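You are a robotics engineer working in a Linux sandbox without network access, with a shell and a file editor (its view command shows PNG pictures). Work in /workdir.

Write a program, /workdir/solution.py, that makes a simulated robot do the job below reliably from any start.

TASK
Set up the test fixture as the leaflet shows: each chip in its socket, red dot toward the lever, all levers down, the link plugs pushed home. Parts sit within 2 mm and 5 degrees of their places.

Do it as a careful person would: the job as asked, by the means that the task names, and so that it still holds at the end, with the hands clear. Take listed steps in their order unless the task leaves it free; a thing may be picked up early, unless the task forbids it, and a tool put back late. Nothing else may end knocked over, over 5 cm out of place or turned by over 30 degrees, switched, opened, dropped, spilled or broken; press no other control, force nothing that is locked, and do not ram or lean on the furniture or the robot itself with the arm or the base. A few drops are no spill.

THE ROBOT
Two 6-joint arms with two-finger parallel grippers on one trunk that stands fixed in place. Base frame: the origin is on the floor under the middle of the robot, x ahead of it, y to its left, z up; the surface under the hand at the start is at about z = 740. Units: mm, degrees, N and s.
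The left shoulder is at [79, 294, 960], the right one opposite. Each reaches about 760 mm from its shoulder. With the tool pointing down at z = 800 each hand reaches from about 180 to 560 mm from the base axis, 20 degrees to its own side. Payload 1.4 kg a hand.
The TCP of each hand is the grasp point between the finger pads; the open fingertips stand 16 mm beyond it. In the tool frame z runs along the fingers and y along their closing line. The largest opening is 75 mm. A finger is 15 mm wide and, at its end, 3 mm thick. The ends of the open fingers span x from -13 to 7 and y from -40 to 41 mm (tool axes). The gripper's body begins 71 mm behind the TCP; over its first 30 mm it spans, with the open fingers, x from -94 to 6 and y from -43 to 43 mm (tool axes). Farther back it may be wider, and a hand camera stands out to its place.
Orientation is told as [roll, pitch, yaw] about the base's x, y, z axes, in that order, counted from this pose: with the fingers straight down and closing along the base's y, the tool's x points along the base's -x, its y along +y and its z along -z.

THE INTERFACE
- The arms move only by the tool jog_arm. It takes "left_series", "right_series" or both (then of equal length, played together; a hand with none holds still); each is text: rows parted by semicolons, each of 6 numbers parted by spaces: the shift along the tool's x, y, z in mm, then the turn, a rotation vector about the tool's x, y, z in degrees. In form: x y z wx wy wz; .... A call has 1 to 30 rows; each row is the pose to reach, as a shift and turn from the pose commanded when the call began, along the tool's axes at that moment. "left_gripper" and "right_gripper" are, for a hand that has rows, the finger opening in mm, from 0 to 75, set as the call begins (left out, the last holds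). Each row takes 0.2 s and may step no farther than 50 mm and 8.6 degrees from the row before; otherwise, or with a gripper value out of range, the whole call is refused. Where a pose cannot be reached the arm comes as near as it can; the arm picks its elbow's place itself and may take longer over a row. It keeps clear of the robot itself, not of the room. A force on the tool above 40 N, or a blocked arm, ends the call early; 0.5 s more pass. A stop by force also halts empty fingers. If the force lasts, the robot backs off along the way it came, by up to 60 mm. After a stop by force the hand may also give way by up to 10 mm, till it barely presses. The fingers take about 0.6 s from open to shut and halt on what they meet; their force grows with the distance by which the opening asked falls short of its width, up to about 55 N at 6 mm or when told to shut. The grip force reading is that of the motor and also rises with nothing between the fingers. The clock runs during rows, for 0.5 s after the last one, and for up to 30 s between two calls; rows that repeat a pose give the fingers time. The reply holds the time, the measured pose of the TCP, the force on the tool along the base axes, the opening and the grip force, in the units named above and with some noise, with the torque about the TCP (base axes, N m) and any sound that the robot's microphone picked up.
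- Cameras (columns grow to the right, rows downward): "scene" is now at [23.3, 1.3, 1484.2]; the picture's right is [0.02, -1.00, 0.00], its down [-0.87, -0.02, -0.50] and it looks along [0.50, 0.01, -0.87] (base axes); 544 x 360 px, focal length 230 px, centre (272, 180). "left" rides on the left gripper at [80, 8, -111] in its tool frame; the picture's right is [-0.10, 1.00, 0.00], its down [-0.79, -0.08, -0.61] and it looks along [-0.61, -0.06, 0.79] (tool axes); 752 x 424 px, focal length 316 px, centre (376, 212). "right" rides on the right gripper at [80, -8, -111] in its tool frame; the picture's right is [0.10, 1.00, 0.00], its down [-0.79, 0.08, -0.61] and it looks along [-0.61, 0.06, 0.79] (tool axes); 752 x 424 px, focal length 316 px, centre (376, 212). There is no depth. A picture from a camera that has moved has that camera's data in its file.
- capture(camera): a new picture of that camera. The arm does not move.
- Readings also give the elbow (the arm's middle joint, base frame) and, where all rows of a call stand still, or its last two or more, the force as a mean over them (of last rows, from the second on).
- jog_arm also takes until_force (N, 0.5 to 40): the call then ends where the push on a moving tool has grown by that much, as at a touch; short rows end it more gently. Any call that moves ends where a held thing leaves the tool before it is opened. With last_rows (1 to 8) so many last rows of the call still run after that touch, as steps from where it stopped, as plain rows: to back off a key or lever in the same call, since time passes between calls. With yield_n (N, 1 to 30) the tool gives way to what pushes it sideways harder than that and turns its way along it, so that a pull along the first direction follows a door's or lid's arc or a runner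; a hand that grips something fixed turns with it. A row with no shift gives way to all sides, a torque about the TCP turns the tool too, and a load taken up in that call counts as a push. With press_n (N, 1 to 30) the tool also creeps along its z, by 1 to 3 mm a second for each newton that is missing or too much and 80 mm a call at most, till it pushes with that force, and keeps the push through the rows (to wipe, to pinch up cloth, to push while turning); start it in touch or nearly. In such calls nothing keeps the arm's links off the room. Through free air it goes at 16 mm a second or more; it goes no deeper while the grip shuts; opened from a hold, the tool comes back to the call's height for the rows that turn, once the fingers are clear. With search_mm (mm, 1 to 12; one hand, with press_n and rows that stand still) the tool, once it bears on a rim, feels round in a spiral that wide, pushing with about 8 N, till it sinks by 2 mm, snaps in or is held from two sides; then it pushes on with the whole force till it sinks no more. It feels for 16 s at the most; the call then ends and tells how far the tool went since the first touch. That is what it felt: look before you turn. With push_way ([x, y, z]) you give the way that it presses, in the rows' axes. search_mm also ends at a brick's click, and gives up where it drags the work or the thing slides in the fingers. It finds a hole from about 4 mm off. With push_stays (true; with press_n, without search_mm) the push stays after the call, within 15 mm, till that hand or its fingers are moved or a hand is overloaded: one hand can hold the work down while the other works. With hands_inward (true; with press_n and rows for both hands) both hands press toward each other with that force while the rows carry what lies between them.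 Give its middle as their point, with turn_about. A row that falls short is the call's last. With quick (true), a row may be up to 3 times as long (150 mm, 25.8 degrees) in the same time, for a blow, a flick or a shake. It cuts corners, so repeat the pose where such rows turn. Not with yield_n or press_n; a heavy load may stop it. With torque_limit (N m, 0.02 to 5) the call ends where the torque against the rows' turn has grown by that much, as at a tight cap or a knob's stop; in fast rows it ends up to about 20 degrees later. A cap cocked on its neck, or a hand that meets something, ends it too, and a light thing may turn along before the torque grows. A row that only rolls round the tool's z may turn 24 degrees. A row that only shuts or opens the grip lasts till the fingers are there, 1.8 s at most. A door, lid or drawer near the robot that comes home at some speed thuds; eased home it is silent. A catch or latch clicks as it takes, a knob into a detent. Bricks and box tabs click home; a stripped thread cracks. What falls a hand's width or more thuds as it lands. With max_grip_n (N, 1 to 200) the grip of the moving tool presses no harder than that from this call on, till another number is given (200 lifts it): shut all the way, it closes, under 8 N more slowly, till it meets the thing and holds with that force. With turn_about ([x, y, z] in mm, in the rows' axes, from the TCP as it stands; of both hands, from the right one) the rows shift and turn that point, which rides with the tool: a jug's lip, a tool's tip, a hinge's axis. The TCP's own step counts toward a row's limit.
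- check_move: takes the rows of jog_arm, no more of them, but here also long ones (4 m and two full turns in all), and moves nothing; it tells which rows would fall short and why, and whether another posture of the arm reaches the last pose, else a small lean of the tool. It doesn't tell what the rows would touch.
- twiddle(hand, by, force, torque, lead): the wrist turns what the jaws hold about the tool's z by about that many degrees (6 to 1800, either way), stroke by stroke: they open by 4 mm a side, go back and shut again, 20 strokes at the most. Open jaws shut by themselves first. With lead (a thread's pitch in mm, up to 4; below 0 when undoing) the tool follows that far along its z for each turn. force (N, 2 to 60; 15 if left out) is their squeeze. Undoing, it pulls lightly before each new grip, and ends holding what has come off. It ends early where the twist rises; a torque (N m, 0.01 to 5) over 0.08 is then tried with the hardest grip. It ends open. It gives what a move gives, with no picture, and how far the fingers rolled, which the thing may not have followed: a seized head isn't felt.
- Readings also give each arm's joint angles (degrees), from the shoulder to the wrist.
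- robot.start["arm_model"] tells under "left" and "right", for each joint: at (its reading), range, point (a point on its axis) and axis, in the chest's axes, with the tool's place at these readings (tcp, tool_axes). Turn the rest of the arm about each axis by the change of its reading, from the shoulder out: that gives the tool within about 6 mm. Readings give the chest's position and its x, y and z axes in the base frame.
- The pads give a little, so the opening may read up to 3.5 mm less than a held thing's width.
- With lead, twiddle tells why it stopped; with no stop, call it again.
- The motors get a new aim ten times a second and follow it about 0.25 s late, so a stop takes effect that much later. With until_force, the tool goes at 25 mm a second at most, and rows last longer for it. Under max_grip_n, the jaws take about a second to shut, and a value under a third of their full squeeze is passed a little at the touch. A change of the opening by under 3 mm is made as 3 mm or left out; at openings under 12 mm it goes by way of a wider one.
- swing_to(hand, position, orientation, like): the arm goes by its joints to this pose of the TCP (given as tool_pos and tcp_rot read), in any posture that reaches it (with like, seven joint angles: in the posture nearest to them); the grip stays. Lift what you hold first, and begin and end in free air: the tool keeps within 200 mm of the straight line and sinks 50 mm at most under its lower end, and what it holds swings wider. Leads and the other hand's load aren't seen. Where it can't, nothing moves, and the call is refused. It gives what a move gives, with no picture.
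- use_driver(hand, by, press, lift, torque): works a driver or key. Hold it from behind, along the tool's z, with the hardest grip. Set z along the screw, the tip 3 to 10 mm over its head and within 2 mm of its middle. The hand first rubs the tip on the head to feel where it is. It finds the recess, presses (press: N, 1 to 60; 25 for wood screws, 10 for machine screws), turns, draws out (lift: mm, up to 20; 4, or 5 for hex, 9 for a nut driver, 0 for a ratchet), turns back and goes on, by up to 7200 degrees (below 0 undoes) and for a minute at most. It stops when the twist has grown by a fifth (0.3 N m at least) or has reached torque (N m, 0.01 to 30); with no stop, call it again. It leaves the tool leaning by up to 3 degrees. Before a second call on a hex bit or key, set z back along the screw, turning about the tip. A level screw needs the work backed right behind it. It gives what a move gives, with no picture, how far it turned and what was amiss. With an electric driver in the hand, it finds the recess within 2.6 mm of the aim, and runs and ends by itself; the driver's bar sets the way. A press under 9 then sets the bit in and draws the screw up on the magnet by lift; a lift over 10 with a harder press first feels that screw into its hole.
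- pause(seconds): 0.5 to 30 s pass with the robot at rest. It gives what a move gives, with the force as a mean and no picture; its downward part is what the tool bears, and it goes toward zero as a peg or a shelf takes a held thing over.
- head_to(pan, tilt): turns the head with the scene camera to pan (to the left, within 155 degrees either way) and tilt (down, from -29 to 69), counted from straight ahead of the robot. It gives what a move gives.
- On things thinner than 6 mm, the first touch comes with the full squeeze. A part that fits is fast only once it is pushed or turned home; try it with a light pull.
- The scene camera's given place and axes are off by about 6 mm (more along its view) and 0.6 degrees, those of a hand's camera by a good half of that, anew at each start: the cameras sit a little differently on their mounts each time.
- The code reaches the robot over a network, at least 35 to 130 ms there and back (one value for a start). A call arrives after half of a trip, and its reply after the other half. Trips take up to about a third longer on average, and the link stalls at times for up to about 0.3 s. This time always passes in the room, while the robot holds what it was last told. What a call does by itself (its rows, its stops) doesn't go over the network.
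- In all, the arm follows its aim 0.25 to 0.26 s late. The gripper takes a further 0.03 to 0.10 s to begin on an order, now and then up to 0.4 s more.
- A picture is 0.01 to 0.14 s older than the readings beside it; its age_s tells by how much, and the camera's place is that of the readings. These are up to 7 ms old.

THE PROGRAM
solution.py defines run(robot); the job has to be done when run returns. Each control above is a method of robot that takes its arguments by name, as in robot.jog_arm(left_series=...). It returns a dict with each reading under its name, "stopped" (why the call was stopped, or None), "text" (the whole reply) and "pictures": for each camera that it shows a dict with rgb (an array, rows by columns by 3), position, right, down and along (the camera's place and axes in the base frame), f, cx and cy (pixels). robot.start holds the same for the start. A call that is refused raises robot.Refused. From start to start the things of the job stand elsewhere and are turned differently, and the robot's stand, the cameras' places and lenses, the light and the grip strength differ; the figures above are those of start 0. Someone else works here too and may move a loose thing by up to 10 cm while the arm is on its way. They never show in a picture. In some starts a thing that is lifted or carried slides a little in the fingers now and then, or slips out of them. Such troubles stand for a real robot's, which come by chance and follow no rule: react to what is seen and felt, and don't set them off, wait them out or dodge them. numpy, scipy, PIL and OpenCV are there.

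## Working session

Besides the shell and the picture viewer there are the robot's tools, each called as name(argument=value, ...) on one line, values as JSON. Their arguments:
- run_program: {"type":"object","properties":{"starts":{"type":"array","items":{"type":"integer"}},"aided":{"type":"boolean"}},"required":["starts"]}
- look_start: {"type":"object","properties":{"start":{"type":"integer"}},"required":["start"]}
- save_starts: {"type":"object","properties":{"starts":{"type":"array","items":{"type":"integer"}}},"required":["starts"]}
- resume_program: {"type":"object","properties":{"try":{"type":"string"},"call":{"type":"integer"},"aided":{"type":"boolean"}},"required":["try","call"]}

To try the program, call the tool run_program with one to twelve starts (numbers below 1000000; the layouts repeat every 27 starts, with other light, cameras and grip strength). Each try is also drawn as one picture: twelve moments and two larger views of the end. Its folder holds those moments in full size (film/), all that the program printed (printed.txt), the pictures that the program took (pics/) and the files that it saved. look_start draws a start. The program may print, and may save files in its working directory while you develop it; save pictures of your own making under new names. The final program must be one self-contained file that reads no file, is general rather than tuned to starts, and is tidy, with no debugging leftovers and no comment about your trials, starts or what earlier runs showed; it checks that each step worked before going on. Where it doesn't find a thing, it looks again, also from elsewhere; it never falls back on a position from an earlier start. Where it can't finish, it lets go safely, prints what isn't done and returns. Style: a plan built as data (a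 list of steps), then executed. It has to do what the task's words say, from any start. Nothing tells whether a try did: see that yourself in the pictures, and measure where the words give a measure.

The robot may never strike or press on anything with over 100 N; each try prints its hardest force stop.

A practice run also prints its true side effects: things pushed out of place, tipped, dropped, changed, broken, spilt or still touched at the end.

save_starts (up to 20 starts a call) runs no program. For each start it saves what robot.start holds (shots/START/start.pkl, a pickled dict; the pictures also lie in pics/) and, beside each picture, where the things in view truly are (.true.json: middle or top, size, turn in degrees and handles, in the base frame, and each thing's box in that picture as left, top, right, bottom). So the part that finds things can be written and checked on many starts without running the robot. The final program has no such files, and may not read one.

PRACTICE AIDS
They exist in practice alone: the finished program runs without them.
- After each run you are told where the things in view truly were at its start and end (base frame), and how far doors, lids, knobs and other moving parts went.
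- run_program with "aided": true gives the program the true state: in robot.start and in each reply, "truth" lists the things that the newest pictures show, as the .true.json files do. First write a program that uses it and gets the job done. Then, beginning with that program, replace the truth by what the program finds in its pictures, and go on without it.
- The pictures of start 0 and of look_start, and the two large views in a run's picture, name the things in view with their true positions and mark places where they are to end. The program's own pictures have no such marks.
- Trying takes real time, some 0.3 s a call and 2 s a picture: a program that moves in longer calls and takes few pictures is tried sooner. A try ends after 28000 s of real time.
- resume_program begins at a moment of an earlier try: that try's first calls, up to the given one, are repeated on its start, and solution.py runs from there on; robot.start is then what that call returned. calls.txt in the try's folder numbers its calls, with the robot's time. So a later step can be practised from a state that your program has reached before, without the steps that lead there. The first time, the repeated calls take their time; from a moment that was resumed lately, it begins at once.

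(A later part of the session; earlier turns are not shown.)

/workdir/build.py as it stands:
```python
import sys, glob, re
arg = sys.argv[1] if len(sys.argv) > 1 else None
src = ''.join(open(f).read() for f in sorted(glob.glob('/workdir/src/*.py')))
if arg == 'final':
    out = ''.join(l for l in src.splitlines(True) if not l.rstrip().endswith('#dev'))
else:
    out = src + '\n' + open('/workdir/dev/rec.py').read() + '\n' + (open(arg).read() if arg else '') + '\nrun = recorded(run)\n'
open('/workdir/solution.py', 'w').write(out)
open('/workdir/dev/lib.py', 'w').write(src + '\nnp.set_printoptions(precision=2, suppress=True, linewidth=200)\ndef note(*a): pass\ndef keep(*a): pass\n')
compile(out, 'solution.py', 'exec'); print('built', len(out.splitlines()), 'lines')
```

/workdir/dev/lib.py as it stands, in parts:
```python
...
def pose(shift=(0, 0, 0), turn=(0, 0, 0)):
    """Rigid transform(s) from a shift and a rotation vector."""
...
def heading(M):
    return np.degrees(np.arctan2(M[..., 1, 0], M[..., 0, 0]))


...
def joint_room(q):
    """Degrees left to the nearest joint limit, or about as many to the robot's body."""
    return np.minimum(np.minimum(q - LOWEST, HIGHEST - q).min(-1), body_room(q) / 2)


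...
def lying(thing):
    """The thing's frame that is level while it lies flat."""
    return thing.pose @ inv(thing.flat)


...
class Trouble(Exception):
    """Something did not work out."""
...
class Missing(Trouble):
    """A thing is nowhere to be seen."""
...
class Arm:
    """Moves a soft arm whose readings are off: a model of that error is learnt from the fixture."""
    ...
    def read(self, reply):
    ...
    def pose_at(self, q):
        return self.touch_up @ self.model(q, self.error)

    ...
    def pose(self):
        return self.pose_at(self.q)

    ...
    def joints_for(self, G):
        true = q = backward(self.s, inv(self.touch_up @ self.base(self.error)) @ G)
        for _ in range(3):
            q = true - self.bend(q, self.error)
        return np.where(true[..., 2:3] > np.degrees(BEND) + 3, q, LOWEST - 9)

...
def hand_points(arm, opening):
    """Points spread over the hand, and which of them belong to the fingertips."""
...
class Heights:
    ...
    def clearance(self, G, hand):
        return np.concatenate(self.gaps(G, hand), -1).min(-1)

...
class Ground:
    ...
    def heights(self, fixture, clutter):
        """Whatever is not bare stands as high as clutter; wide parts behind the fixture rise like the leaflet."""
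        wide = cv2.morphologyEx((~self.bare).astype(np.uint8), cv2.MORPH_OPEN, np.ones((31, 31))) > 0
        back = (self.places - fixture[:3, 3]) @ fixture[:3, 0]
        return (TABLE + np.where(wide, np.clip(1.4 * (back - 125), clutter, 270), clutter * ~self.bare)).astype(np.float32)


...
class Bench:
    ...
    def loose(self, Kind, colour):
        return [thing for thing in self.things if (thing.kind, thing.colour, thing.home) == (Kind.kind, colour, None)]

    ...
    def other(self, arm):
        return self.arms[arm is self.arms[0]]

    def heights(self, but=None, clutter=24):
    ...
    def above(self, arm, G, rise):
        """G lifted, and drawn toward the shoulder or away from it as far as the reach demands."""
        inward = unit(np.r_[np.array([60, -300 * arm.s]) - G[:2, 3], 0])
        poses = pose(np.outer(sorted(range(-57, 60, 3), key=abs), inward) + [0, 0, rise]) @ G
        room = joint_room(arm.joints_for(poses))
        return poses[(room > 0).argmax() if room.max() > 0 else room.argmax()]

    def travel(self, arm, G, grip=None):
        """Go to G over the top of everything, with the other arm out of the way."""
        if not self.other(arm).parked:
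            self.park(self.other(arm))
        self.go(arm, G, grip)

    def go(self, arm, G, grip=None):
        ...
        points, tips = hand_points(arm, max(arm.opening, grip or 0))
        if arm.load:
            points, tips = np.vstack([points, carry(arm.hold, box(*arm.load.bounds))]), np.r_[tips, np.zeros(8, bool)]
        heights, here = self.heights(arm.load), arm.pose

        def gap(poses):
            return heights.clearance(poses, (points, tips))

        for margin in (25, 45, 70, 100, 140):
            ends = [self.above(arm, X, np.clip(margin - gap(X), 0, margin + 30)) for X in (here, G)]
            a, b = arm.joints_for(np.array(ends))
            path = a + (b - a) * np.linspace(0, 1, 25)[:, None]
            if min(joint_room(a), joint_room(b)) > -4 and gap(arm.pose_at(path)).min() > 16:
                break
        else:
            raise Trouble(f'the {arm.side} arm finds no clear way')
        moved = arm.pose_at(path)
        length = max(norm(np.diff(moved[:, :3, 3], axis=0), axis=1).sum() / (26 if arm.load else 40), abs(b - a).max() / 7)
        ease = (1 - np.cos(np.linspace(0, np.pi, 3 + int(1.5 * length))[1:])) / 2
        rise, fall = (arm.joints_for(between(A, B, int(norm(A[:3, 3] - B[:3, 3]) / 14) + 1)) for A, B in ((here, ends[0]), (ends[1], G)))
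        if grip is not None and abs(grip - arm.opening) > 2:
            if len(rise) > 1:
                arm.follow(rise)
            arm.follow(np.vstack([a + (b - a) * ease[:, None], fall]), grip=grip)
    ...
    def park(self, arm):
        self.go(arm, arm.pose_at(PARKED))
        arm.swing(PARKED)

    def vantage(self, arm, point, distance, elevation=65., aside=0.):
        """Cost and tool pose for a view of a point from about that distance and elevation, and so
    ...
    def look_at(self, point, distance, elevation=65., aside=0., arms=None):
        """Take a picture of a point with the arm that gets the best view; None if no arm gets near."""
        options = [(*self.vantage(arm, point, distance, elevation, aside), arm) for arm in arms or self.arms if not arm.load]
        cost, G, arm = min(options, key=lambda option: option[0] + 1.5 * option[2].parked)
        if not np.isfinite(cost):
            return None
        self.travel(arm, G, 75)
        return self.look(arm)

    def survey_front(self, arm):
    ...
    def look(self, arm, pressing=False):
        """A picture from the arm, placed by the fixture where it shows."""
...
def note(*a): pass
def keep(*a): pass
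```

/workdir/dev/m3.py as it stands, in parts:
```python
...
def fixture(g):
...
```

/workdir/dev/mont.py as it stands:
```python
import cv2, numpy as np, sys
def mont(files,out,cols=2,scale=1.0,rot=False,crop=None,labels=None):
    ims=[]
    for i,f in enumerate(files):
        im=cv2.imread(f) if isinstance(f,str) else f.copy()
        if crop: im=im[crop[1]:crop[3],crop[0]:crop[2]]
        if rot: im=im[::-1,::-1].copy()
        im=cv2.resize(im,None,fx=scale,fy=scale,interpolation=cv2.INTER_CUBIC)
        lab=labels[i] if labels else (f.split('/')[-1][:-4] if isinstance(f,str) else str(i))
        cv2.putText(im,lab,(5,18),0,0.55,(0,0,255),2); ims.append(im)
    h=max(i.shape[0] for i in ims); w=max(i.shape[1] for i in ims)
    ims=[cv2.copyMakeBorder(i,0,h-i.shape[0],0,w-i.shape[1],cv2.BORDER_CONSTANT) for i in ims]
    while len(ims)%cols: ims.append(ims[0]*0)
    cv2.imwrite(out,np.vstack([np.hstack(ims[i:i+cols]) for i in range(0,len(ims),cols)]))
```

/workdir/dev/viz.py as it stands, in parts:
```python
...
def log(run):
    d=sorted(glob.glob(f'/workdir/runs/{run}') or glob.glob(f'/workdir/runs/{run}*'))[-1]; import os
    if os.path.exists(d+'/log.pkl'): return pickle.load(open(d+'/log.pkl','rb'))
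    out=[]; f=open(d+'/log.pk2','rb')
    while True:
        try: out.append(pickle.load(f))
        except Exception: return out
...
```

```bash
cd /workdir && python3 build.py && time python3 dev/replay.py 034 187 615; cat > /tmp/dbg_go.py <<'E'
import sys; sys.path.insert(0,'/workdir/dev')
import lib, pickle, numpy as np
from lib import *
np.set_printoptions(precision=1,suppress=True,linewidth=160)
b=pickle.load(open('/tmp/bench.pkl','rb'))
arm=b.arms[0]; print(arm.side, arm.q, arm.pose[:3,3], b.fixture[:3,3], heading(b.fixture))
for t in b.things: print(t.kind,t.colour,t.home,t.pose[:3,3])
p=b.loose(Plug,'blue')[0]; point=lying(p)[:3,3]
for aside in (45,-45):
    cost,G=b.vantage(arm,point,170,70,aside)
    print(aside,cost,G[:3,3] if G is not None else None, arm.joints_for(G))
    points,tips=hand_points(arm,75); heights=b.heights(); here=arm.pose
    gap=lambda P: heights.clearance(P,(points,tips))
    for margin in (25,45,70,100,140):
        ends=[b.above(arm,X,np.clip(margin-gap(X),0,margin+30)) for X in (here,G)]
        a,c=arm.joints_for(np.array(ends)); path=a+(c-a)*np.linspace(0,1,25)[:,None]
        print(margin,gap(here),gap(G),joint_room(a),joint_room(c),gap(arm.pose_at(path)))
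E
python3 /tmp/dbg_go.py; python3 build.py final; sed -n 1,254p src/40_arm.py
```

```text
built 2029 lines
left [ 28.5  24.  125.3  36.2  89.4 -47.3] [294.5 199.8 784. ] [410.4 312.3 773.6] 45.005687282905605
chip purple 1 [338.8 346.6 789.3]
chip purple 3 [410.1 276.2 789.5]
chip grey 5 [480.9 205.6 789.1]
chip grey 2 [374.7 311.5 789.6]
chip white 4 [444.9 241.1 788.9]
chip white 0 [304.1 382.1 788.6]
plug blue 3 [466.9 333.7 773.2]
plug yellow 2 [431.5 369.1 773.3]
plug white 5 [537.5 263.  773.7]
plug red None [294.1 215.  744.7]
built 1945 lines
# ---------------------------------------------------------------- one arm with its camera

FRICTION_BAND = np.array([.2, .65, .2, .2, .2, 0])      # how far each joint trails its command
STIFFNESS = np.array([1.3, 1.2, 1.3, .175, .175, .175])     # N m for each degree that a joint is held back
ERROR_DOUBT = np.r_[[12] * 3, [2.5] * 3, [3.5] * 6, .2, .3, .8, 1, 5]     # of the base, the joints, their sag, the reach
PARKED = np.array([-25., -5, 100, 70, 90, 0])
JOINT_SETS = np.array([[m >> k & 1 for k in range(5)] + [1] for m in range(32)], bool)


class Trouble(Exception):
    """Something did not work out."""
    def __init__(self, text): super().__init__(text); note('TROUBLE', text)  #dev


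class Missing(Trouble):
    """A thing is nowhere to be seen."""


def camera_of(picture):
    u, _, vt = np.linalg.svd(np.c_[picture['right'], picture['down'], picture['along']])
    camera = shift(*picture['position'])
    camera[:3, :3] = u @ vt
    return camera


class Arm:
    """Moves a soft arm whose readings are off: a model of that error is learnt from the fixture."""

    def __init__(self, robot, side):
        self.robot, self.side, self.s = robot, side, SIDES[side]
        self.read(robot.start)
        self.mount = inv(self.reading) @ camera_of(robot.start['pictures'][side])
        self.sent, self.aim, self.way = self.q.copy(), self.q.copy(), np.zeros(6)
        self.error, self.hub, self.sightings = np.zeros(len(ERROR_DOUBT)), shift(500, 0, BOARD), []
        self.touch_up = np.eye(4)       # what the latest picture adds to the model
        self.lost_track, self.glow = False, .8
        self.greys, self.table = [], []     # samples of the colours that the camera gives these
        self.load = self.grasp = self.hold = None       # what the hand holds, by which grasp, and its pose in the tool frame

    def read(self, reply):
        self.reading = shift(*reply[self.side + '_tool_pos'])
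        self.reading[:3, :3] = Rotation.from_euler('xyz', reply[self.side + '_tcp_rot'], degrees=True).as_matrix()
        self.reading = self.reading @ DOWN
        q = np.delete(reply[self.side + '_joint angles'], 2)
        places = forward(self.s, q + np.r_[np.zeros((1, 6)), .01 * np.eye(6)])[:, :3, 3]
        J = (places[1:] - places[0]).T / .01
        self.q = q + np.linalg.solve(J.T @ J + np.eye(6), J.T @ (self.reading[:3, 3] - places[0]))
        self.opening = reply[self.side + '_grip_width']
        self.force = np.array(reply[self.side + '_ft_force'])  #dev
        self.heard = str(reply.get('heard'))

    # ---- where the hand truly is

    def base(self, error):
        return self.hub @ pose(error[:3], error[3:6]) @ inv(self.hub)

    def bend(self, q, error):
        return error[6:12] + np.r_[0, error[12:16], 0] * gravity_torques(self.s, q)

    def stretch(self, q, error):
        """The TCP's pose if the arm were long enough, by how much it is too short for that, and in which direction."""
        frames, base = link_frames(self.s, q + self.bend(q, error)), self.base(error)
        way = (base @ frames[3] - frames[1])[..., :3, 3]
        return base @ frames[-1], norm(way, axis=-1) - UPPER - FORE + error[16], unit(way)

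    def model(self, q, error):
        G, short, way = self.stretch(q, error)
        G[..., :3, 3] -= np.logaddexp(0, short)[..., None] * way
        return G

    def pose_at(self, q):
        return self.touch_up @ self.model(q, self.error)

    @property
    def pose(self):
        return self.pose_at(self.q)

    @property
    def parked(self):
        return abs(self.q - PARKED).max() < 5

    def bearing(self, point):
        """The direction in which a point lies from the shoulder."""
        return np.degrees(np.arctan2(point[1] + 300 * self.s, point[0] - 60))

    def joints_for(self, G):
        true = q = backward(self.s, inv(self.touch_up @ self.base(self.error)) @ G)
        for _ in range(3):
            q = true - self.bend(q, self.error)
        return np.where(true[..., 2:3] > np.degrees(BEND) + 3, q, LOWEST - 9)

    def reaches(self, G, room):
        return joint_room(self.joints_for(G)) >= room

    def learn(self, G, information):
        """Take in that the TCP is truly at G, as far as the information (tool axes) goes."""
        doubt = inv(information + 1e-6 * np.eye(6)) + np.diag([.8, .8, .8, .15, .15, .15]) ** 2
        near = [k for k, seen in enumerate(self.sightings) if abs(seen[0] - self.q).max() < 3]
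        if len(near) > 1:
            del self.sightings[near[0]]
        self.sightings.append((self.q.copy(), inv(G), np.linalg.cholesky(inv(doubt)).T))
        q, there, weight = map(np.array, zip(*self.sightings))

        def misses(scaled):
            miss = np.einsum('nij,nj->ni', weight, parts(there @ self.model(q, scaled * ERROR_DOUBT)))
            return np.r_[(miss / (1 + (miss ** 2).sum(1, keepdims=True) / 40) ** .25).ravel(), scaled]

        self.error = least_squares(misses, self.error / ERROR_DOUBT, method='lm', xtol=1e-4).x * ERROR_DOUBT

    # ---- pictures

    def view(self, covered=True):
        picture = self.robot.capture(camera=self.side)['pictures'][self.side]
        keep('view', self.side, picture, self.pose, self.mount, self.opening, self.q, self.glow)  #dev
        cover = [carry(self.pose, part) for part in gripper_parts(self.opening)] if covered else ()
        return View(picture, self.pose @ self.mount, cover, self.glow if covered else 0)

    def find_mount(self):
        """Measure where the camera sits from the outline of the open fingers."""
        view, outline, G = self.view(False), finger_outline(self.opening), self.pose
        poses = G @ pose(grid(*[(10, 1.25)] * 3))
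        fit = Fit([view], lambda eye: outline, G, (3, 3, 3, .3, .3, .3), view.camera,
                  poses[match(view, outline, poses, 2.5).argmax()], (5, 4, 3, 2), False)
        note('mount', self.side, fit.share, parts(inv(fit.pose) @ G))  #dev
        if fit.share > .55:
            self.mount = inv(fit.pose) @ view.camera
        return fit.share > .55

    # ---- motion

    def order(self, control, **arguments):
        tension = self.sent - self.q
        try:
            reply = control(**arguments)
        except self.robot.Refused as refusal:
            raise Trouble(f'the {self.side} arm refused: {refusal}')
        self.read(reply)
        if reply['stopped'] or 'out of reach' in reply['text']:
            self.sent = self.aim = self.q + (0 if reply['stopped'] else tension)
            self.lost_track = True
            raise Trouble(f'the {self.side} arm was stopped: {reply["stopped"] or "it cannot get there"}')

    def swing(self, q):
        """Go through free air to a posture; this also fixes the pose that later rows count from."""
        G = forward(self.s, q)
        self.order(self.robot.swing_to, hand=self.side, position=G[:3, 3].tolist(), like=np.insert(q, 2, 0).tolist(),
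                   orientation=Rotation.from_matrix((G @ DOWN)[:3, :3]).as_euler('xyz', degrees=True).tolist())
        self.sent, self.aim, self.touch_up, self.lost_track = q.copy(), q.copy(), np.eye(4), False

    def regain(self):
        """When the pose that the rows count from is unsure: lift the hand, away from the body
        if that is near, and fix that pose anew."""
        way = spin(2, self.bearing(self.reading[:3, 3]))[:3, :3] @ [body_room(self.q) < 20, 0, 1]
        with suppress(Trouble):
            self.jog(np.outer(np.arange(1, 11) * 7, np.r_[way @ self.reading[:3, :3], 0, 0, 0]))
        self.swing(np.clip(self.q, LOWEST + 8, HIGHEST - 8))

    def send(self, aims, grip=None, squeeze=200):
        """Play joint aims. The last rows rock the wrist roll: the robot's own solver skips steps
        that are too small, and this keeps it working till it has converged."""
        aims = np.clip(np.array(aims + aims[-1:] * 2), LOWEST - 1, HIGHEST + 1)
        rows = aims.copy()
        rocked = min(4, len(rows))
        rows[-rocked:, 5] += .35 + .7 * (-1.) ** np.arange(rocked, 0, -1)
        steps, last = [], self.sent
        for row in rows:
            d = np.diff(parts(inv(forward(self.s, last)) @ forward(self.s, np.linspace(last, row, 9))), axis=0)
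            count = 1 + int(8 * max(norm(d[:, :3], axis=1).max() / 42, norm(d[:, 3:], axis=1).max() / 7.2))
            steps += list(np.linspace(last, row, count + 1)[1:])
            last = row
        extra = {} if grip is None else {self.side + '_gripper': float(grip), 'max_grip_n': squeeze}
        while steps:
            rows = parts(inv(forward(self.s, self.sent)) @ forward(self.s, np.array(steps[:30])))
            count = int(np.cumprod(norm(rows[:, 3:], axis=1) < 100).sum())
            count = count if count == len(steps) else max(1, min(count, len(steps) - 4))
            self.jog(rows[:count], **extra)
            self.sent, self.aim, steps, extra = steps[count - 1], aims[-1], steps[count:], {}

    def jog(self, rows, **options):
        series = '; '.join(' '.join(f'{v:.4f}' for v in row) for row in rows)
        self.order(self.robot.jog_arm, **{self.side + '_series': series}, **options)

    def follow(self, postures, **grip):
        """Pass through postures, leading each joint by its friction band."""
        room = joint_room(postures) - min(joint_room(self.q), 0)
        if room[-1] < -1.5 or room.min() < -4:
            raise Trouble(f'the {self.side} arm cannot reach that far')
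        aims, last = [], self.q
        for q in postures:
            self.way = np.where(abs(q - last) > .04, np.sign(q - last), self.way)
            aims.append(q + self.way * FRICTION_BAND)
            last = q
        self.send(aims, **grip)
        if abs(self.q - last).max() > 10:
            self.lost_track = True
            raise Trouble(f'the {self.side} arm has not followed')

    def glide(self, G, speed=12., **grip):
        """Straight to G at so many mm a row."""
        d = parts(inv(self.pose) @ G)
        self.follow(self.joints_for(between(self.pose, G, 1 + int(max(norm(d[:3]) / speed, norm(d[3:]) / 4)))), **grip)

    def settle(self, X, at=np.eye(4), within=.6, tries=6, weights=(1, 1, 1, .5, .5, .7)):
        """Bring the frame at (in the tool's) to X. Joints move in little jerks, so each try uses
        as few of them as it can."""
        weights = np.array(weights, float)
        for attempt in range(tries + 1):
            here = self.pose @ at
            miss = np.r_[X[:3, 3] - here[:3, 3], parts(X @ inv(here))[3:]] * weights
            if attempt == tries or norm(miss[:3]) < within and norm(miss[3:]) < within:
                note('  settled', attempt, miss / weights)  #dev
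                return norm(miss[:3]) < within
            moved = self.pose_at(self.q + .01 * np.eye(6)) @ at
            J = (np.c_[moved[:, :3, 3] - here[:3, 3], parts(moved @ inv(here))[:, 3:]] * weights).T / .01
            steps = np.array([np.linalg.lstsq(J * used, miss, rcond=None)[0] for used in JOINT_SETS])
            cost = ((steps @ J.T - miss) ** 2 + JOINT_SETS * np.array([.3, .4, .8, .5, .15, 0]) ** 2 + .5 * steps ** 2).sum(1)
            self.shove(steps[cost.argmin()])

    def shove(self, step, rows=2):
        """Turn the joints by a little; those that stay keep the aims at which they came to rest."""
        moving = abs(step) > .03
        aim = np.where(np.sign(step) == self.way, self.aim + step, self.q + step + .8 * np.sign(step) * FRICTION_BAND)
        aim[5] = self.aim[5] + .7 * step[5]
        self.way = np.where(moving, np.sign(step), self.way)
        self.send([np.where(moving, aim - step * max(0, 1 - (k + 2) / rows), self.aim) for k in range(rows)])

    def nudge(self, way, rows=3):
        """Shift the tool by a few mm (base axes)."""
        here, there = self.joints_for(np.array([self.pose, shift(*way) @ self.pose]))
        if abs(there - here).max() > 15:
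            raise Trouble(f'the {self.side} arm cannot reach that far')
        self.shove(there - here, rows)

    def give(self, q, force, point):
        """How far each joint gives under its share of a force (N, base axes) at a point of the tool."""
        places = carry(self.pose_at(q + np.r_[np.zeros((1, 6)), .01 * np.eye(6)]), [point])[:, 0]
        return (places[1:] - places[0]) @ force / np.radians(.01) / 1000 / STIFFNESS

    def lean(self, G, force, point, rows=4, rub=np.zeros((0, 3))):
        """Press at a point of the tool that is held back at G, by sending the joints beyond their
        places. Then keep that up while going through the shifts of rub."""
        q = self.joints_for(pose(np.r_[np.zeros((1, 3)), rub]) @ G)
        aims = q + self.give(q[0], force, point)
        if abs(q - self.q).max() > 15 or body_room(aims).min() < -18:
            raise Trouble(f'the {self.side} arm cannot bear on that place')
        self.send([*np.linspace(self.aim, aims[0], rows + 1)[1:], *(aims[1:] + np.sign(np.diff(q, axis=0)) * FRICTION_BAND)])

    def relax(self, rows=4):
        self.send([*np.linspace(self.aim, self.q, rows + 1)[1:]])

    def grip(self, opening, squeeze=200, rows=4):
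        self.jog(np.zeros((rows, 6)), **{self.side + '_gripper': float(opening), 'max_grip_n': squeeze})

Traceback (most recent call last):
  File "/workdir/dev/replay.py", line 27, in <module>
    b=replay(sys.argv[1],int(sys.argv[2]),int(sys.argv[3])); b.robot=None
  File "/workdir/dev/replay.py", line 23, in replay
    try: lib.run(Fake())
         ~~~~~~~^^^^^^^^
  File "/workdir/dev/lib.py", line 1972, in run
    action(bench, *arguments)
    ~~~~~~^^^^^^^^^^^^^^^^^^^
  File "/workdir/dev/lib.py", line 1934, in put_plug
    bring(bench, Plug, colour, jack_of(bench, station), lambda arm: insert_plug(bench, arm, station))
    ~~~~~^^^^^^^^^^^^^^^^^^^^^^^^^^^^^^^^^^^^^^^^^^^^^^^^^^^^^^^^^^^^^^^^^^^^^^^^^^^^^^^^^^^^^^^^^^^^
  File "/workdir/dev/lib.py", line 1663, in bring
    pick_up(bench, Kind, colour, goal)
    ~~~~~~~^^^^^^^^^^^^^^^^^^^^^^^^^^^
  File "/workdir/dev/lib.py", line 1652, in pick_up
    take(bench, arm, thing, k)
    ~~~~^^^^^^^^^^^^^^^^^^^^^^
  File "/workdir/dev/lib.py", line 1442, in take
    find_again(bench, bench.look(arm), thing)
                      ~~~~~~~~~~^^^^^
  File "/workdir/dev/lib.py", line 1215, in look
    view = arm.view()
  File "/workdir/dev/lib.py", line 789, in view
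    picture = self.robot.capture(camera=self.side)['pictures'][self.side]
              ~~~~~~~~~~~~~~~~~~^^^^^^^^^^^^^^^^^^
  File "/workdir/dev/replay.py", line 14, in call
    assert nm==name,(n,nm,name)
           ^^^^^^^^
AssertionError: (520, 'jog_arm', 'capture')

real	0m39.554s
user	0m38.406s
sys	0m1.253s
Traceback (most recent call last):
  File "/tmp/dbg_go.py", line 8, in <module>
    p=b.loose(Plug,'blue')[0]; point=lying(p)[:3,3]
      ~~~~~~~~~~~~~~~~~~~~^^^
IndexError: list index out of range
```

```bash
cd /workdir && python3 build.py && python3 dev/replay.py 034 187 515; cat > /tmp/dbg_go.py <<'E'
import sys; sys.path.insert(0,'/workdir/dev')
import lib, pickle, numpy as np
from viz import log
from lib import *
np.set_printoptions(precision=1,suppress=True,linewidth=200)
b=pickle.load(open('/tmp/bench.pkl','rb'))
L=log('034',187)
calls={l[0]:l for l in L if l[1]=='call'}
arm=b.arms[0]; arm.load=None
for n in (615,619,635,639):
  arm.read(calls[n][4]); arm.touch_up=np.eye(4)
  print(n,arm.side, arm.q, arm.pose[:3,3], b.fixture[:3,3], heading(b.fixture))
  point=np.array([547.6,420,746.]) if n>615 else np.array([463.6,443.5,745.4])
  for aside in (45,-45):
    cost,G=b.vantage(arm,point,170,70,aside)
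    print(aside,cost,G[:3,3] if G is not None else None, arm.joints_for(G))
    points,tips=hand_points(arm,75); heights=b.heights(); here=arm.pose
    gap=lambda P: heights.clearance(P,(points,tips))
    for margin in (25,45,70,100,140):
        ends=[b.above(arm,X,np.clip(margin-gap(X),0,margin+30)) for X in (here,G)]
        a,c=arm.joints_for(np.array(ends)); path=a+(c-a)*np.linspace(0,1,25)[:,None]
        print(margin,'%.0f %.0f %.1f %.1f'%(gap(here),gap(G),joint_room(a),joint_room(c)),gap(arm.pose_at(path)).round().astype(int))
E
python3 /tmp/dbg_go.py; python3 build.py final; grep -n "TROUBLE\|Plug blue" runs/034_start187/out.txt | cut -c1-150 | head -30
```

```text
built 2029 lines
built 1945 lines
17:[34] Plug blue 0.25 19 [851.63 172.69 746.93] 89.4
26:[41] Plug blue 0.88 42 [463.62 443.99 745.25] 33.04
30:[43] Plug blue 0.2 14 [921.51 112.15 746.48] -29.93
552:[615] Plug blue 0.85 58 [463.57 443.5  745.39] 34.33
553:[615] TROUBLE the left arm finds no clear way
555:[619] Plug blue 0.72 34 [547.6  420.   746.15] 34.87
556:[619] TROUBLE the left arm finds no clear way
558:[623] Plug blue 0.73 36 [547.45 419.88 746.21] 34.79
559:[623] TROUBLE the left arm finds no clear way
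561:[627] Plug blue 0.72 39 [547.5  419.73 746.03] 33.47
562:[627] TROUBLE the left arm finds no clear way
564:[631] Plug blue 0.69 38 [547.62 419.56 745.82] 33.46
565:[631] TROUBLE the left arm finds no clear way
567:[635] Plug blue 0.86 42 [547.52 419.9  746.09] 36.33
568:[635] TROUBLE the left arm finds no clear way
570:[639] Plug blue 0.9 61 [547.88 419.54 745.48] 35.32
572:[643] Plug blue 0.89 63 [547.6  419.56 745.06] 34.21Traceback (most recent call last):
  File "/tmp/dbg_go.py", line 7, in <module>
    L=log('034',187)
TypeError: log() takes 1 positional argument but 2 were given
```

```bash
cd /workdir && grep -n "def log" -A8 dev/viz.py; python3 build.py && python3 dev/replay.py 034_start187 187 515; sed -i "s/log('034',187)/log('034_start187')/" /tmp/dbg_go.py; python3 /tmp/dbg_go.py; python3 build.py final
```

```text
4:def log(run):
5-    d=sorted(glob.glob(f'/workdir/runs/{run}') or glob.glob(f'/workdir/runs/{run}*'))[-1]; import os
6-    if os.path.exists(d+'/log.pkl'): return pickle.load(open(d+'/log.pkl','rb'))
7-    out=[]; f=open(d+'/log.pk2','rb')
8-    while True:
9-        try: out.append(pickle.load(f))
10-        except Exception: return out
11-def views(run,want=None):
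12-    out=[]
built 2029 lines
built 1945 linesTraceback (most recent call last):
  File "/tmp/dbg_go.py", line 11, in <module>
    arm.read(calls[n][4]); arm.touch_up=np.eye(4)
    ~~~~~~~~^^^^^^^^^^^^^
  File "/workdir/dev/lib.py", line 717, in read
    self.reading = shift(*reply[self.side + '_tool_pos'])
                          ~~~~~^^^^^^^^^^^^^^^^^^^^^^^^^
KeyError: 'left_tool_pos'
```

```bash
cd /workdir && python3 build.py && python3 dev/replay.py 034_start187 187 615; sed -i "s/arm.read(calls\[n\]\[4\])/arm.read(calls[max(k for k in calls if k<=n and 'left_tool_pos' in calls[k][4])][4])/" /tmp/dbg_go.py; python3 /tmp/dbg_go.py; python3 build.py final
```

```text
built 2029 lines
615 left [-14.8  53.1  63.1  68.6  90.3 -45.6] [450.6 452.2 825.5] [396.9 319.1 773.6] 45.0005603094833
45 2.0957927353579784 [487.7 415.3 800.5] [-10.9  54.6  65.2  60.   84.2 -54.2]
25 67 41 14.4 23.0 [67 66 65 64 63 62 61 59 58 57 56 55 54 53 52 51 50 48 47 46 45 44 43 42 41]
45 67 41 14.4 22.3 [67 66 65 64 63 62 62 61 60 59 58 57 56 55 54 53 52 51 50 49 49 48 47 46 45]
70 67 41 13.9 17.9 [70 70 70 70 70 70 70 70 70 70 70 70 70 70 70 70 70 70 70 70 70 70 70 70 70]
100 67 41 8.2 12.1 [100 100 100 100 100 100 100 100 100 100 100 100 100 100 100 100 100 100 100 100 100 100 100 100 100]
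140 67 41 0.3 3.1 [130 137 137 133 137 137 137 140 137 140 140 140 140 140 140 140 140 140 140 140 140 140 140 140 140]
-45 2.8532700439928833 [454.8 486.5 795.2] [-28.1  52.8  70.7  60.7  90.4  78.4]
25 67 40 14.4 22.3 [ 67 -12 -19 -24 -31 -32  54  49  48  46  45  39  31  29  28 -44 -54 -61 -68 -77 -80 -85  42  41  40]
45 67 40 14.4 21.4 [ 67 -11 -18 -23 -30 -31  55  51  50  48  47  41  33  32  31 -41 -50 -57 -64 -73 -76 -81  47  46  45]
70 67 40 13.9 17.1 [ 70  -8 -14 -18 -22 -24  63  60  60  60  60  54  47  47  47 -22 -30 -38 -44 -52 -54 -58  70  70  70]
100 67 40 8.2 11.5 [100  22  17  12   8   6  94  90  90  90  90  84  77  77  77   8   0  -8 -14 -22 -24 -28 100 100 100]
140 67 40 0.3 3.2 [130 130 123  54 123 129 136 133 130 130 130 128 121 117 117  50  42  34  26  22  16  12 140 140 140]
619 left [-10.9  55.3  64.5  60.1  84.6 -53.9] [488.6 416.5 798.2] [396.9 319.1 773.6] 45.0005603094833
45 3.3674950308796436 [518.4 410.9 823.8] [ -1.7  41.7  92.7  28.1 106.2 -88.7]
25 39 47 22.9 24.3 [39 38 40 39 39 38 38 38 38 38 38 39 39 40 40 41 42 43 44 45 46 46 46 46 47]
45 39 47 21.8 24.3 [45 44 46 45 44 43 43 42 42 42 42 42 42 42 43 43 44 45 46 47 47 47 46 47 47]
70 39 47 17.4 24.4 [70 69 71 70 69 68 67 67 67 66 66 66 67 67 67 68 68 69 70 71 70 70 70 70 70]
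100 39 47 11.5 24.4 [100  99 101 100  99  98  98  97  97  97  97  97  97  97  98  98  99  99 100 101 101 100 100 100 100]
140 39 47 2.5 24.4 [140 139 141 140 140 139 139 138 138 138 138 138 138 138 139 139 139 140 141 142 141 141 141 140 140]
-45 4.0559877142602065 [514.8 413.3 822.6] [-21.9  40.   96.   25.4  75.9  91.1]
25 39 47 22.9 21.9 [ 39  38 -11 -17 -24 -29 -31 -35 -36   9   9   9  13  18  22  24  -5 -11 -17 -24 -27 -31 -32 -35  47]
45 39 47 21.8 21.9 [ 45  44  -5 -12 -19 -24 -27 -32 -32  13  12  12  16  21  24  26  -3  -9 -18 -23 -26 -30 -32 -34  47]
70 39 47 17.4 21.8 [ 70  69  19  11   6   1  -2  -8  -9  38  37  36  38  45  48  50  21  14   6   0  -3  -7 -11 -12  70]
100 39 47 11.5 21.8 [100  99  50  41  36  30  26  23  21  68  67  67  68  76  79  81  51  45  36  31  27  23  19  19 100]
140 39 47 2.5 21.8 [140 140  90  82  77  70  67  64  62 109 109 108 110 117 120 122  91  82  77  72  66  62  60  59 140]
635 left [-10.9  55.4  64.4  60.1  84.6 -54.2] [488.9 416.2 797.2] [396.9 319.1 773.6] 45.0005603094833
45 3.3674950308796436 [518.4 410.9 823.8] [ -1.7  41.7  92.7  28.1 106.2 -88.7]
25 38 47 22.9 24.3 [38 37 39 38 38 38 37 37 37 37 38 38 39 39 40 41 42 43 44 45 46 46 46 46 47]
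45 38 47 21.7 24.3 [45 44 46 45 44 43 43 42 42 42 42 42 42 42 43 43 44 45 46 47 47 47 46 47 47]
70 38 47 17.2 24.4 [70 69 71 70 69 68 67 67 67 66 66 66 67 67 67 68 68 69 70 71 70 70 70 70 70]
100 38 47 11.4 24.4 [100  99 101 100  99  98  98  97  97  97  97  97  97  97  98  98  99  99 100 101 101 100 100 100 100]
140 38 47 2.3 24.4 [140 139 141 140 140 139 139 138 138 138 138 138 138 138 139 139 140 140 141 142 141 141 141 140 140]
-45 4.0559877142602065 [514.8 413.3 822.6] [-21.9  40.   96.   25.4  75.9  91.1]
25 38 47 22.9 21.9 [ 38  37 -12 -20 -25 -29 -34 -35 -37   9   8   8  12  18  21  24  -3 -11 -20 -24 -27 -31 -32  44  47]
45 38 47 21.7 21.9 [ 45  44  -6 -14 -19 -24 -29 -30 -32  13  12  12  16  21  24  26  -3  -9 -18 -23 -26 -30 -34 -34  47]
70 38 47 17.2 21.8 [ 70  69  19  11   6   1  -4  -6  -7  38  37  36  40  45  48  50  21  14   6   0  -3  -7 -11 -12  70]
100 38 47 11.4 21.8 [100  99  50  41  36  31  26  25  23  68  67  67  68  76  79  81  51  45  36  31  25  23  19  19 100]
140 38 47 2.3 21.8 [140 140  90  82  75  70  67  62  62 109 109 108 110 117 120 122  91  84  77  72  66  62  60  59 140]
639 left [ -1.6  42.6  91.7  28.6 106.5 -88.5] [520.3 411.  821.4] [396.9 319.1 773.6] 45.0005603094833
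45 3.3674950308796436 [518.4 410.9 823.8] [ -1.7  41.7  92.7  28.1 106.2 -88.7]
25 44 47 24.5 24.3 [44 44 44 45 45 45 45 45 45 45 45 45 45 46 46 46 46 46 46 46 46 46 46 47 47]
45 44 47 24.5 24.3 [45 45 45 45 45 45 45 45 46 46 46 46 46 46 46 46 46 46 46 46 46 46 47 47 47]
70 44 47 24.5 24.4 [70 70 70 70 70 70 70 70 70 70 70 70 70 70 70 70 70 70 70 70 70 70 70 70 70]
100 44 47 24.5 24.4 [100 100 100 100 100 100 100 100 100 100 100 100 100 100 100 100 100 100 100 100 100 100 100 100 100]
140 44 47 24.6 24.4 [140 140 140 140 140 140 140 140 140 140 140 140 140 140 140 140 140 140 140 140 140 140 140 140 140]
-45 4.0559877142602065 [514.8 413.3 822.6] [-21.9  40.   96.   25.4  75.9  91.1]
25 44 47 24.5 21.9 [ 44  43  41  31  30  25  23  16  12  13  11  12   9   7   5   7  17  19  22  27  -7 -15 -23 -29  47]
45 44 47 24.5 21.9 [ 45  44  41  31  30  26  24  16  13  13  11  12   9   7   5   7  18  19  23  27  -7 -15 -23 -28  47]
70 44 47 24.5 21.8 [70 68 66 56 55 50 48 40 37 37 35 36 33 31 29 31 41 43 46 50 16  7  0 -6 70]
100 44 47 24.5 21.8 [100  98  96  86  85  80  78  70  67  67  65  66  63  61  59  61  71  73  76  80  46  37  30  24 100]
140 44 47 24.6 21.8 [140 138 136 126 125 120 118 110 107 107 105 106 103 101  99 101 111 113 116 120  86  78  70  64 140]
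built 1945 lines
```

```bash
cd /workdir && python3 - <<'E'
import re
p='src/40_arm.py'; s=open(p).read()
s=s.replace('''class Missing(Trouble):
    """A thing is nowhere to be seen."""
''','''class Missing(Trouble):
    """A thing is nowhere to be seen."""


class Blocked(Trouble):
    """No clear way leads to a pose."""
''')
open(p,'w').write(s)
p='src/50_bench.py'; s=open(p).read()
s=s.replace('''        """Go to G over the top of everything, with the other arm out of the way."""
        if not self.other(arm).parked:
            self.park(self.other(arm))
        self.go(arm, G, grip)
''','''        """Go to G over the top of everything, with the other arm out of the way; if need be, by way of the parking place."""
        if not self.other(arm).parked:
            self.park(self.other(arm))
        try:
            self.go(arm, G, grip)
        except Blocked:
            self.park(arm)
            self.go(arm, G, grip)
''')
s=s.replace("for margin in (25, 45, 70, 100, 140):","for margin in (25, 45, 70, 100, 140, 180):")
s=s.replace("raise Trouble(f'the {arm.side} arm finds no clear way')","raise Blocked(f'the {arm.side} arm finds no clear way')")
s=s.replace('''        if not np.isfinite(cost):
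            return None
        self.travel(arm, G, 75)
        return self.look(arm)
''','''        with suppress(Blocked):
            if np.isfinite(cost):
                self.travel(arm, G, 75)
                return self.look(arm)
        return None
''')
open(p,'w').write(s)
E
python3 build.py; cat > /tmp/dbg_go2.py <<'E'
import sys; sys.path.insert(0,'/workdir/dev')
import lib, pickle, numpy as np
from lib import *
lib.note=lambda *a: print(*a)
np.set_printoptions(precision=1,suppress=True,linewidth=200)
b=pickle.load(open('/tmp/bench.pkl','rb'))
arm=b.arms[0]; arm.load=None
def follow(self,postures,**k):
    h=b.heights(); print('follow',len(postures),'min gap',h.clearance(self.pose_at(postures),hand_points(self,75)).min(),'top',self.pose_at(postures)[:,2,3].max(),'room',joint_room(postures).min()); self.q=postures[-1]
Arm.follow=follow; Arm.swing=lambda self,q:setattr(self,'q',q.copy())
point=np.array([463.6,443.5,745.4])
Gs=[b.vantage(arm,point,170,70,a)[1] for a in (45,-45)]
for G in Gs+Gs: b.travel(arm,G,75)
print('via park'); b.park(arm); b.go(arm,Gs[0]); b.park(arm); b.go(arm,Gs[1])
E
python3 /tmp/dbg_go2.py; cat src/90_plan.py; grep -n "look_at" src/*.py
```

```text
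built 2038 lines
follow 6 min gap 41.00297710712084 top 825.8984195848204 room 14.384288914117391
follow 52 min gap 39.64479692485838 top 939.4945783618446 room 0.4442598991836064
follow 52 min gap 41.00297702479895 top 939.5238735928292 room 0.3436275073612194
follow 52 min gap 39.64479692485838 top 939.523902074164 room 0.34366058734146065
via park
follow 20 min gap 39.644791999931954 top 1022.2910465795434 room 13.000032564594449
follow 16 min gap 41.00297702479918 top 1022.2910465795434 room 13.000032564594449
follow 16 min gap 41.002973600641326 top 1022.2910465795434 room 13.000032564594449
follow 20 min gap 39.64479692485838 top 1022.2910465795434 room 13.000032564594449
# ---------------------------------------------------------------- the plan

CHIPS = ('white', 'purple', 'grey', 'purple', 'white', 'grey')      # sockets 1 to 6, as on the leaflet
PLUGS = {0: 'red', 2: 'yellow', 3: 'blue', 5: 'white'}              # jacks A, C, D and F


def how_far_back(bench, colour):
    with suppress(Trouble):
        return (inv(bench.fixture) @ search(bench, Plug, colour)[0].pose)[0, 3]
    return -np.inf


def make_plan(bench):
    """Steps as (name, action, arguments, the step that it needs). The plugs that lie farthest back
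    come first, as a plug in its jack is in the way of those behind the board."""
    chips = [(f'{colour} chip in socket {k + 1}', put_chip, (k, colour), None) for k, colour in enumerate(CHIPS)]
    levers = [(f'lever {k + 1} down', close_lever, (k,), chip[0]) for k, chip in enumerate(chips)]
    plugs = [(f'{colour} plug home in jack {"ABCDEF"[k]}', put_plug, (k, colour), None)
             for k, colour in sorted(PLUGS.items(), key=lambda item: -how_far_back(bench, item[1]))]
    return chips + levers + plugs


def run(robot):
    bench, undone = Bench(robot), []
    try:
        bench.get_bearings()
    except Trouble as error:
        print(f'Nothing is done: {error}')
        return
    keep('fixture', bench.fixture)  #dev
    for name, action, arguments, needed in make_plan(bench):
        try:
            note('STEP', name)  #dev
            if needed in undone:
                raise Trouble(f'it needs the {needed}')
            action(bench, *arguments)
        except Trouble as error:
            print(f'Not done: {name} ({error})')
            undone.append(name)
            empty_hands(bench)
    for arm in bench.arms:
        with suppress(Trouble):
            bench.park(arm)
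    if not undone:
        print('The fixture is set up.')
src/50_bench.py:232:    def look_at(self, point, distance, elevation=65., aside=0., arms=None):
src/50_bench.py:321:                self.look_at(carry(self.fixture, [(-10, -arm.s * y, 0)])[0], distance, elevation, aside, [arm])
src/60_handling.py:38:        view = bench.look_at(point + [0, 0, 15], 230, 72, aside)
src/60_handling.py:88:        view = bench.look_at(point, 170, 70, aside, [view.arm for view in views])
```

```bash
cd /workdir && python3 build.py final && python3 -m py_compile solution.py && grep -c "#dev\|note(\|keep(" solution.py; rm -rf /tmp/src_run035; cp -r src /tmp/src_run035; cp solution.py /tmp/solution_final035.py; md5sum solution.py
```

```text
built 1954 lines
0
782b56a6b0a7ef0e36a846336253765a  solution.py
```

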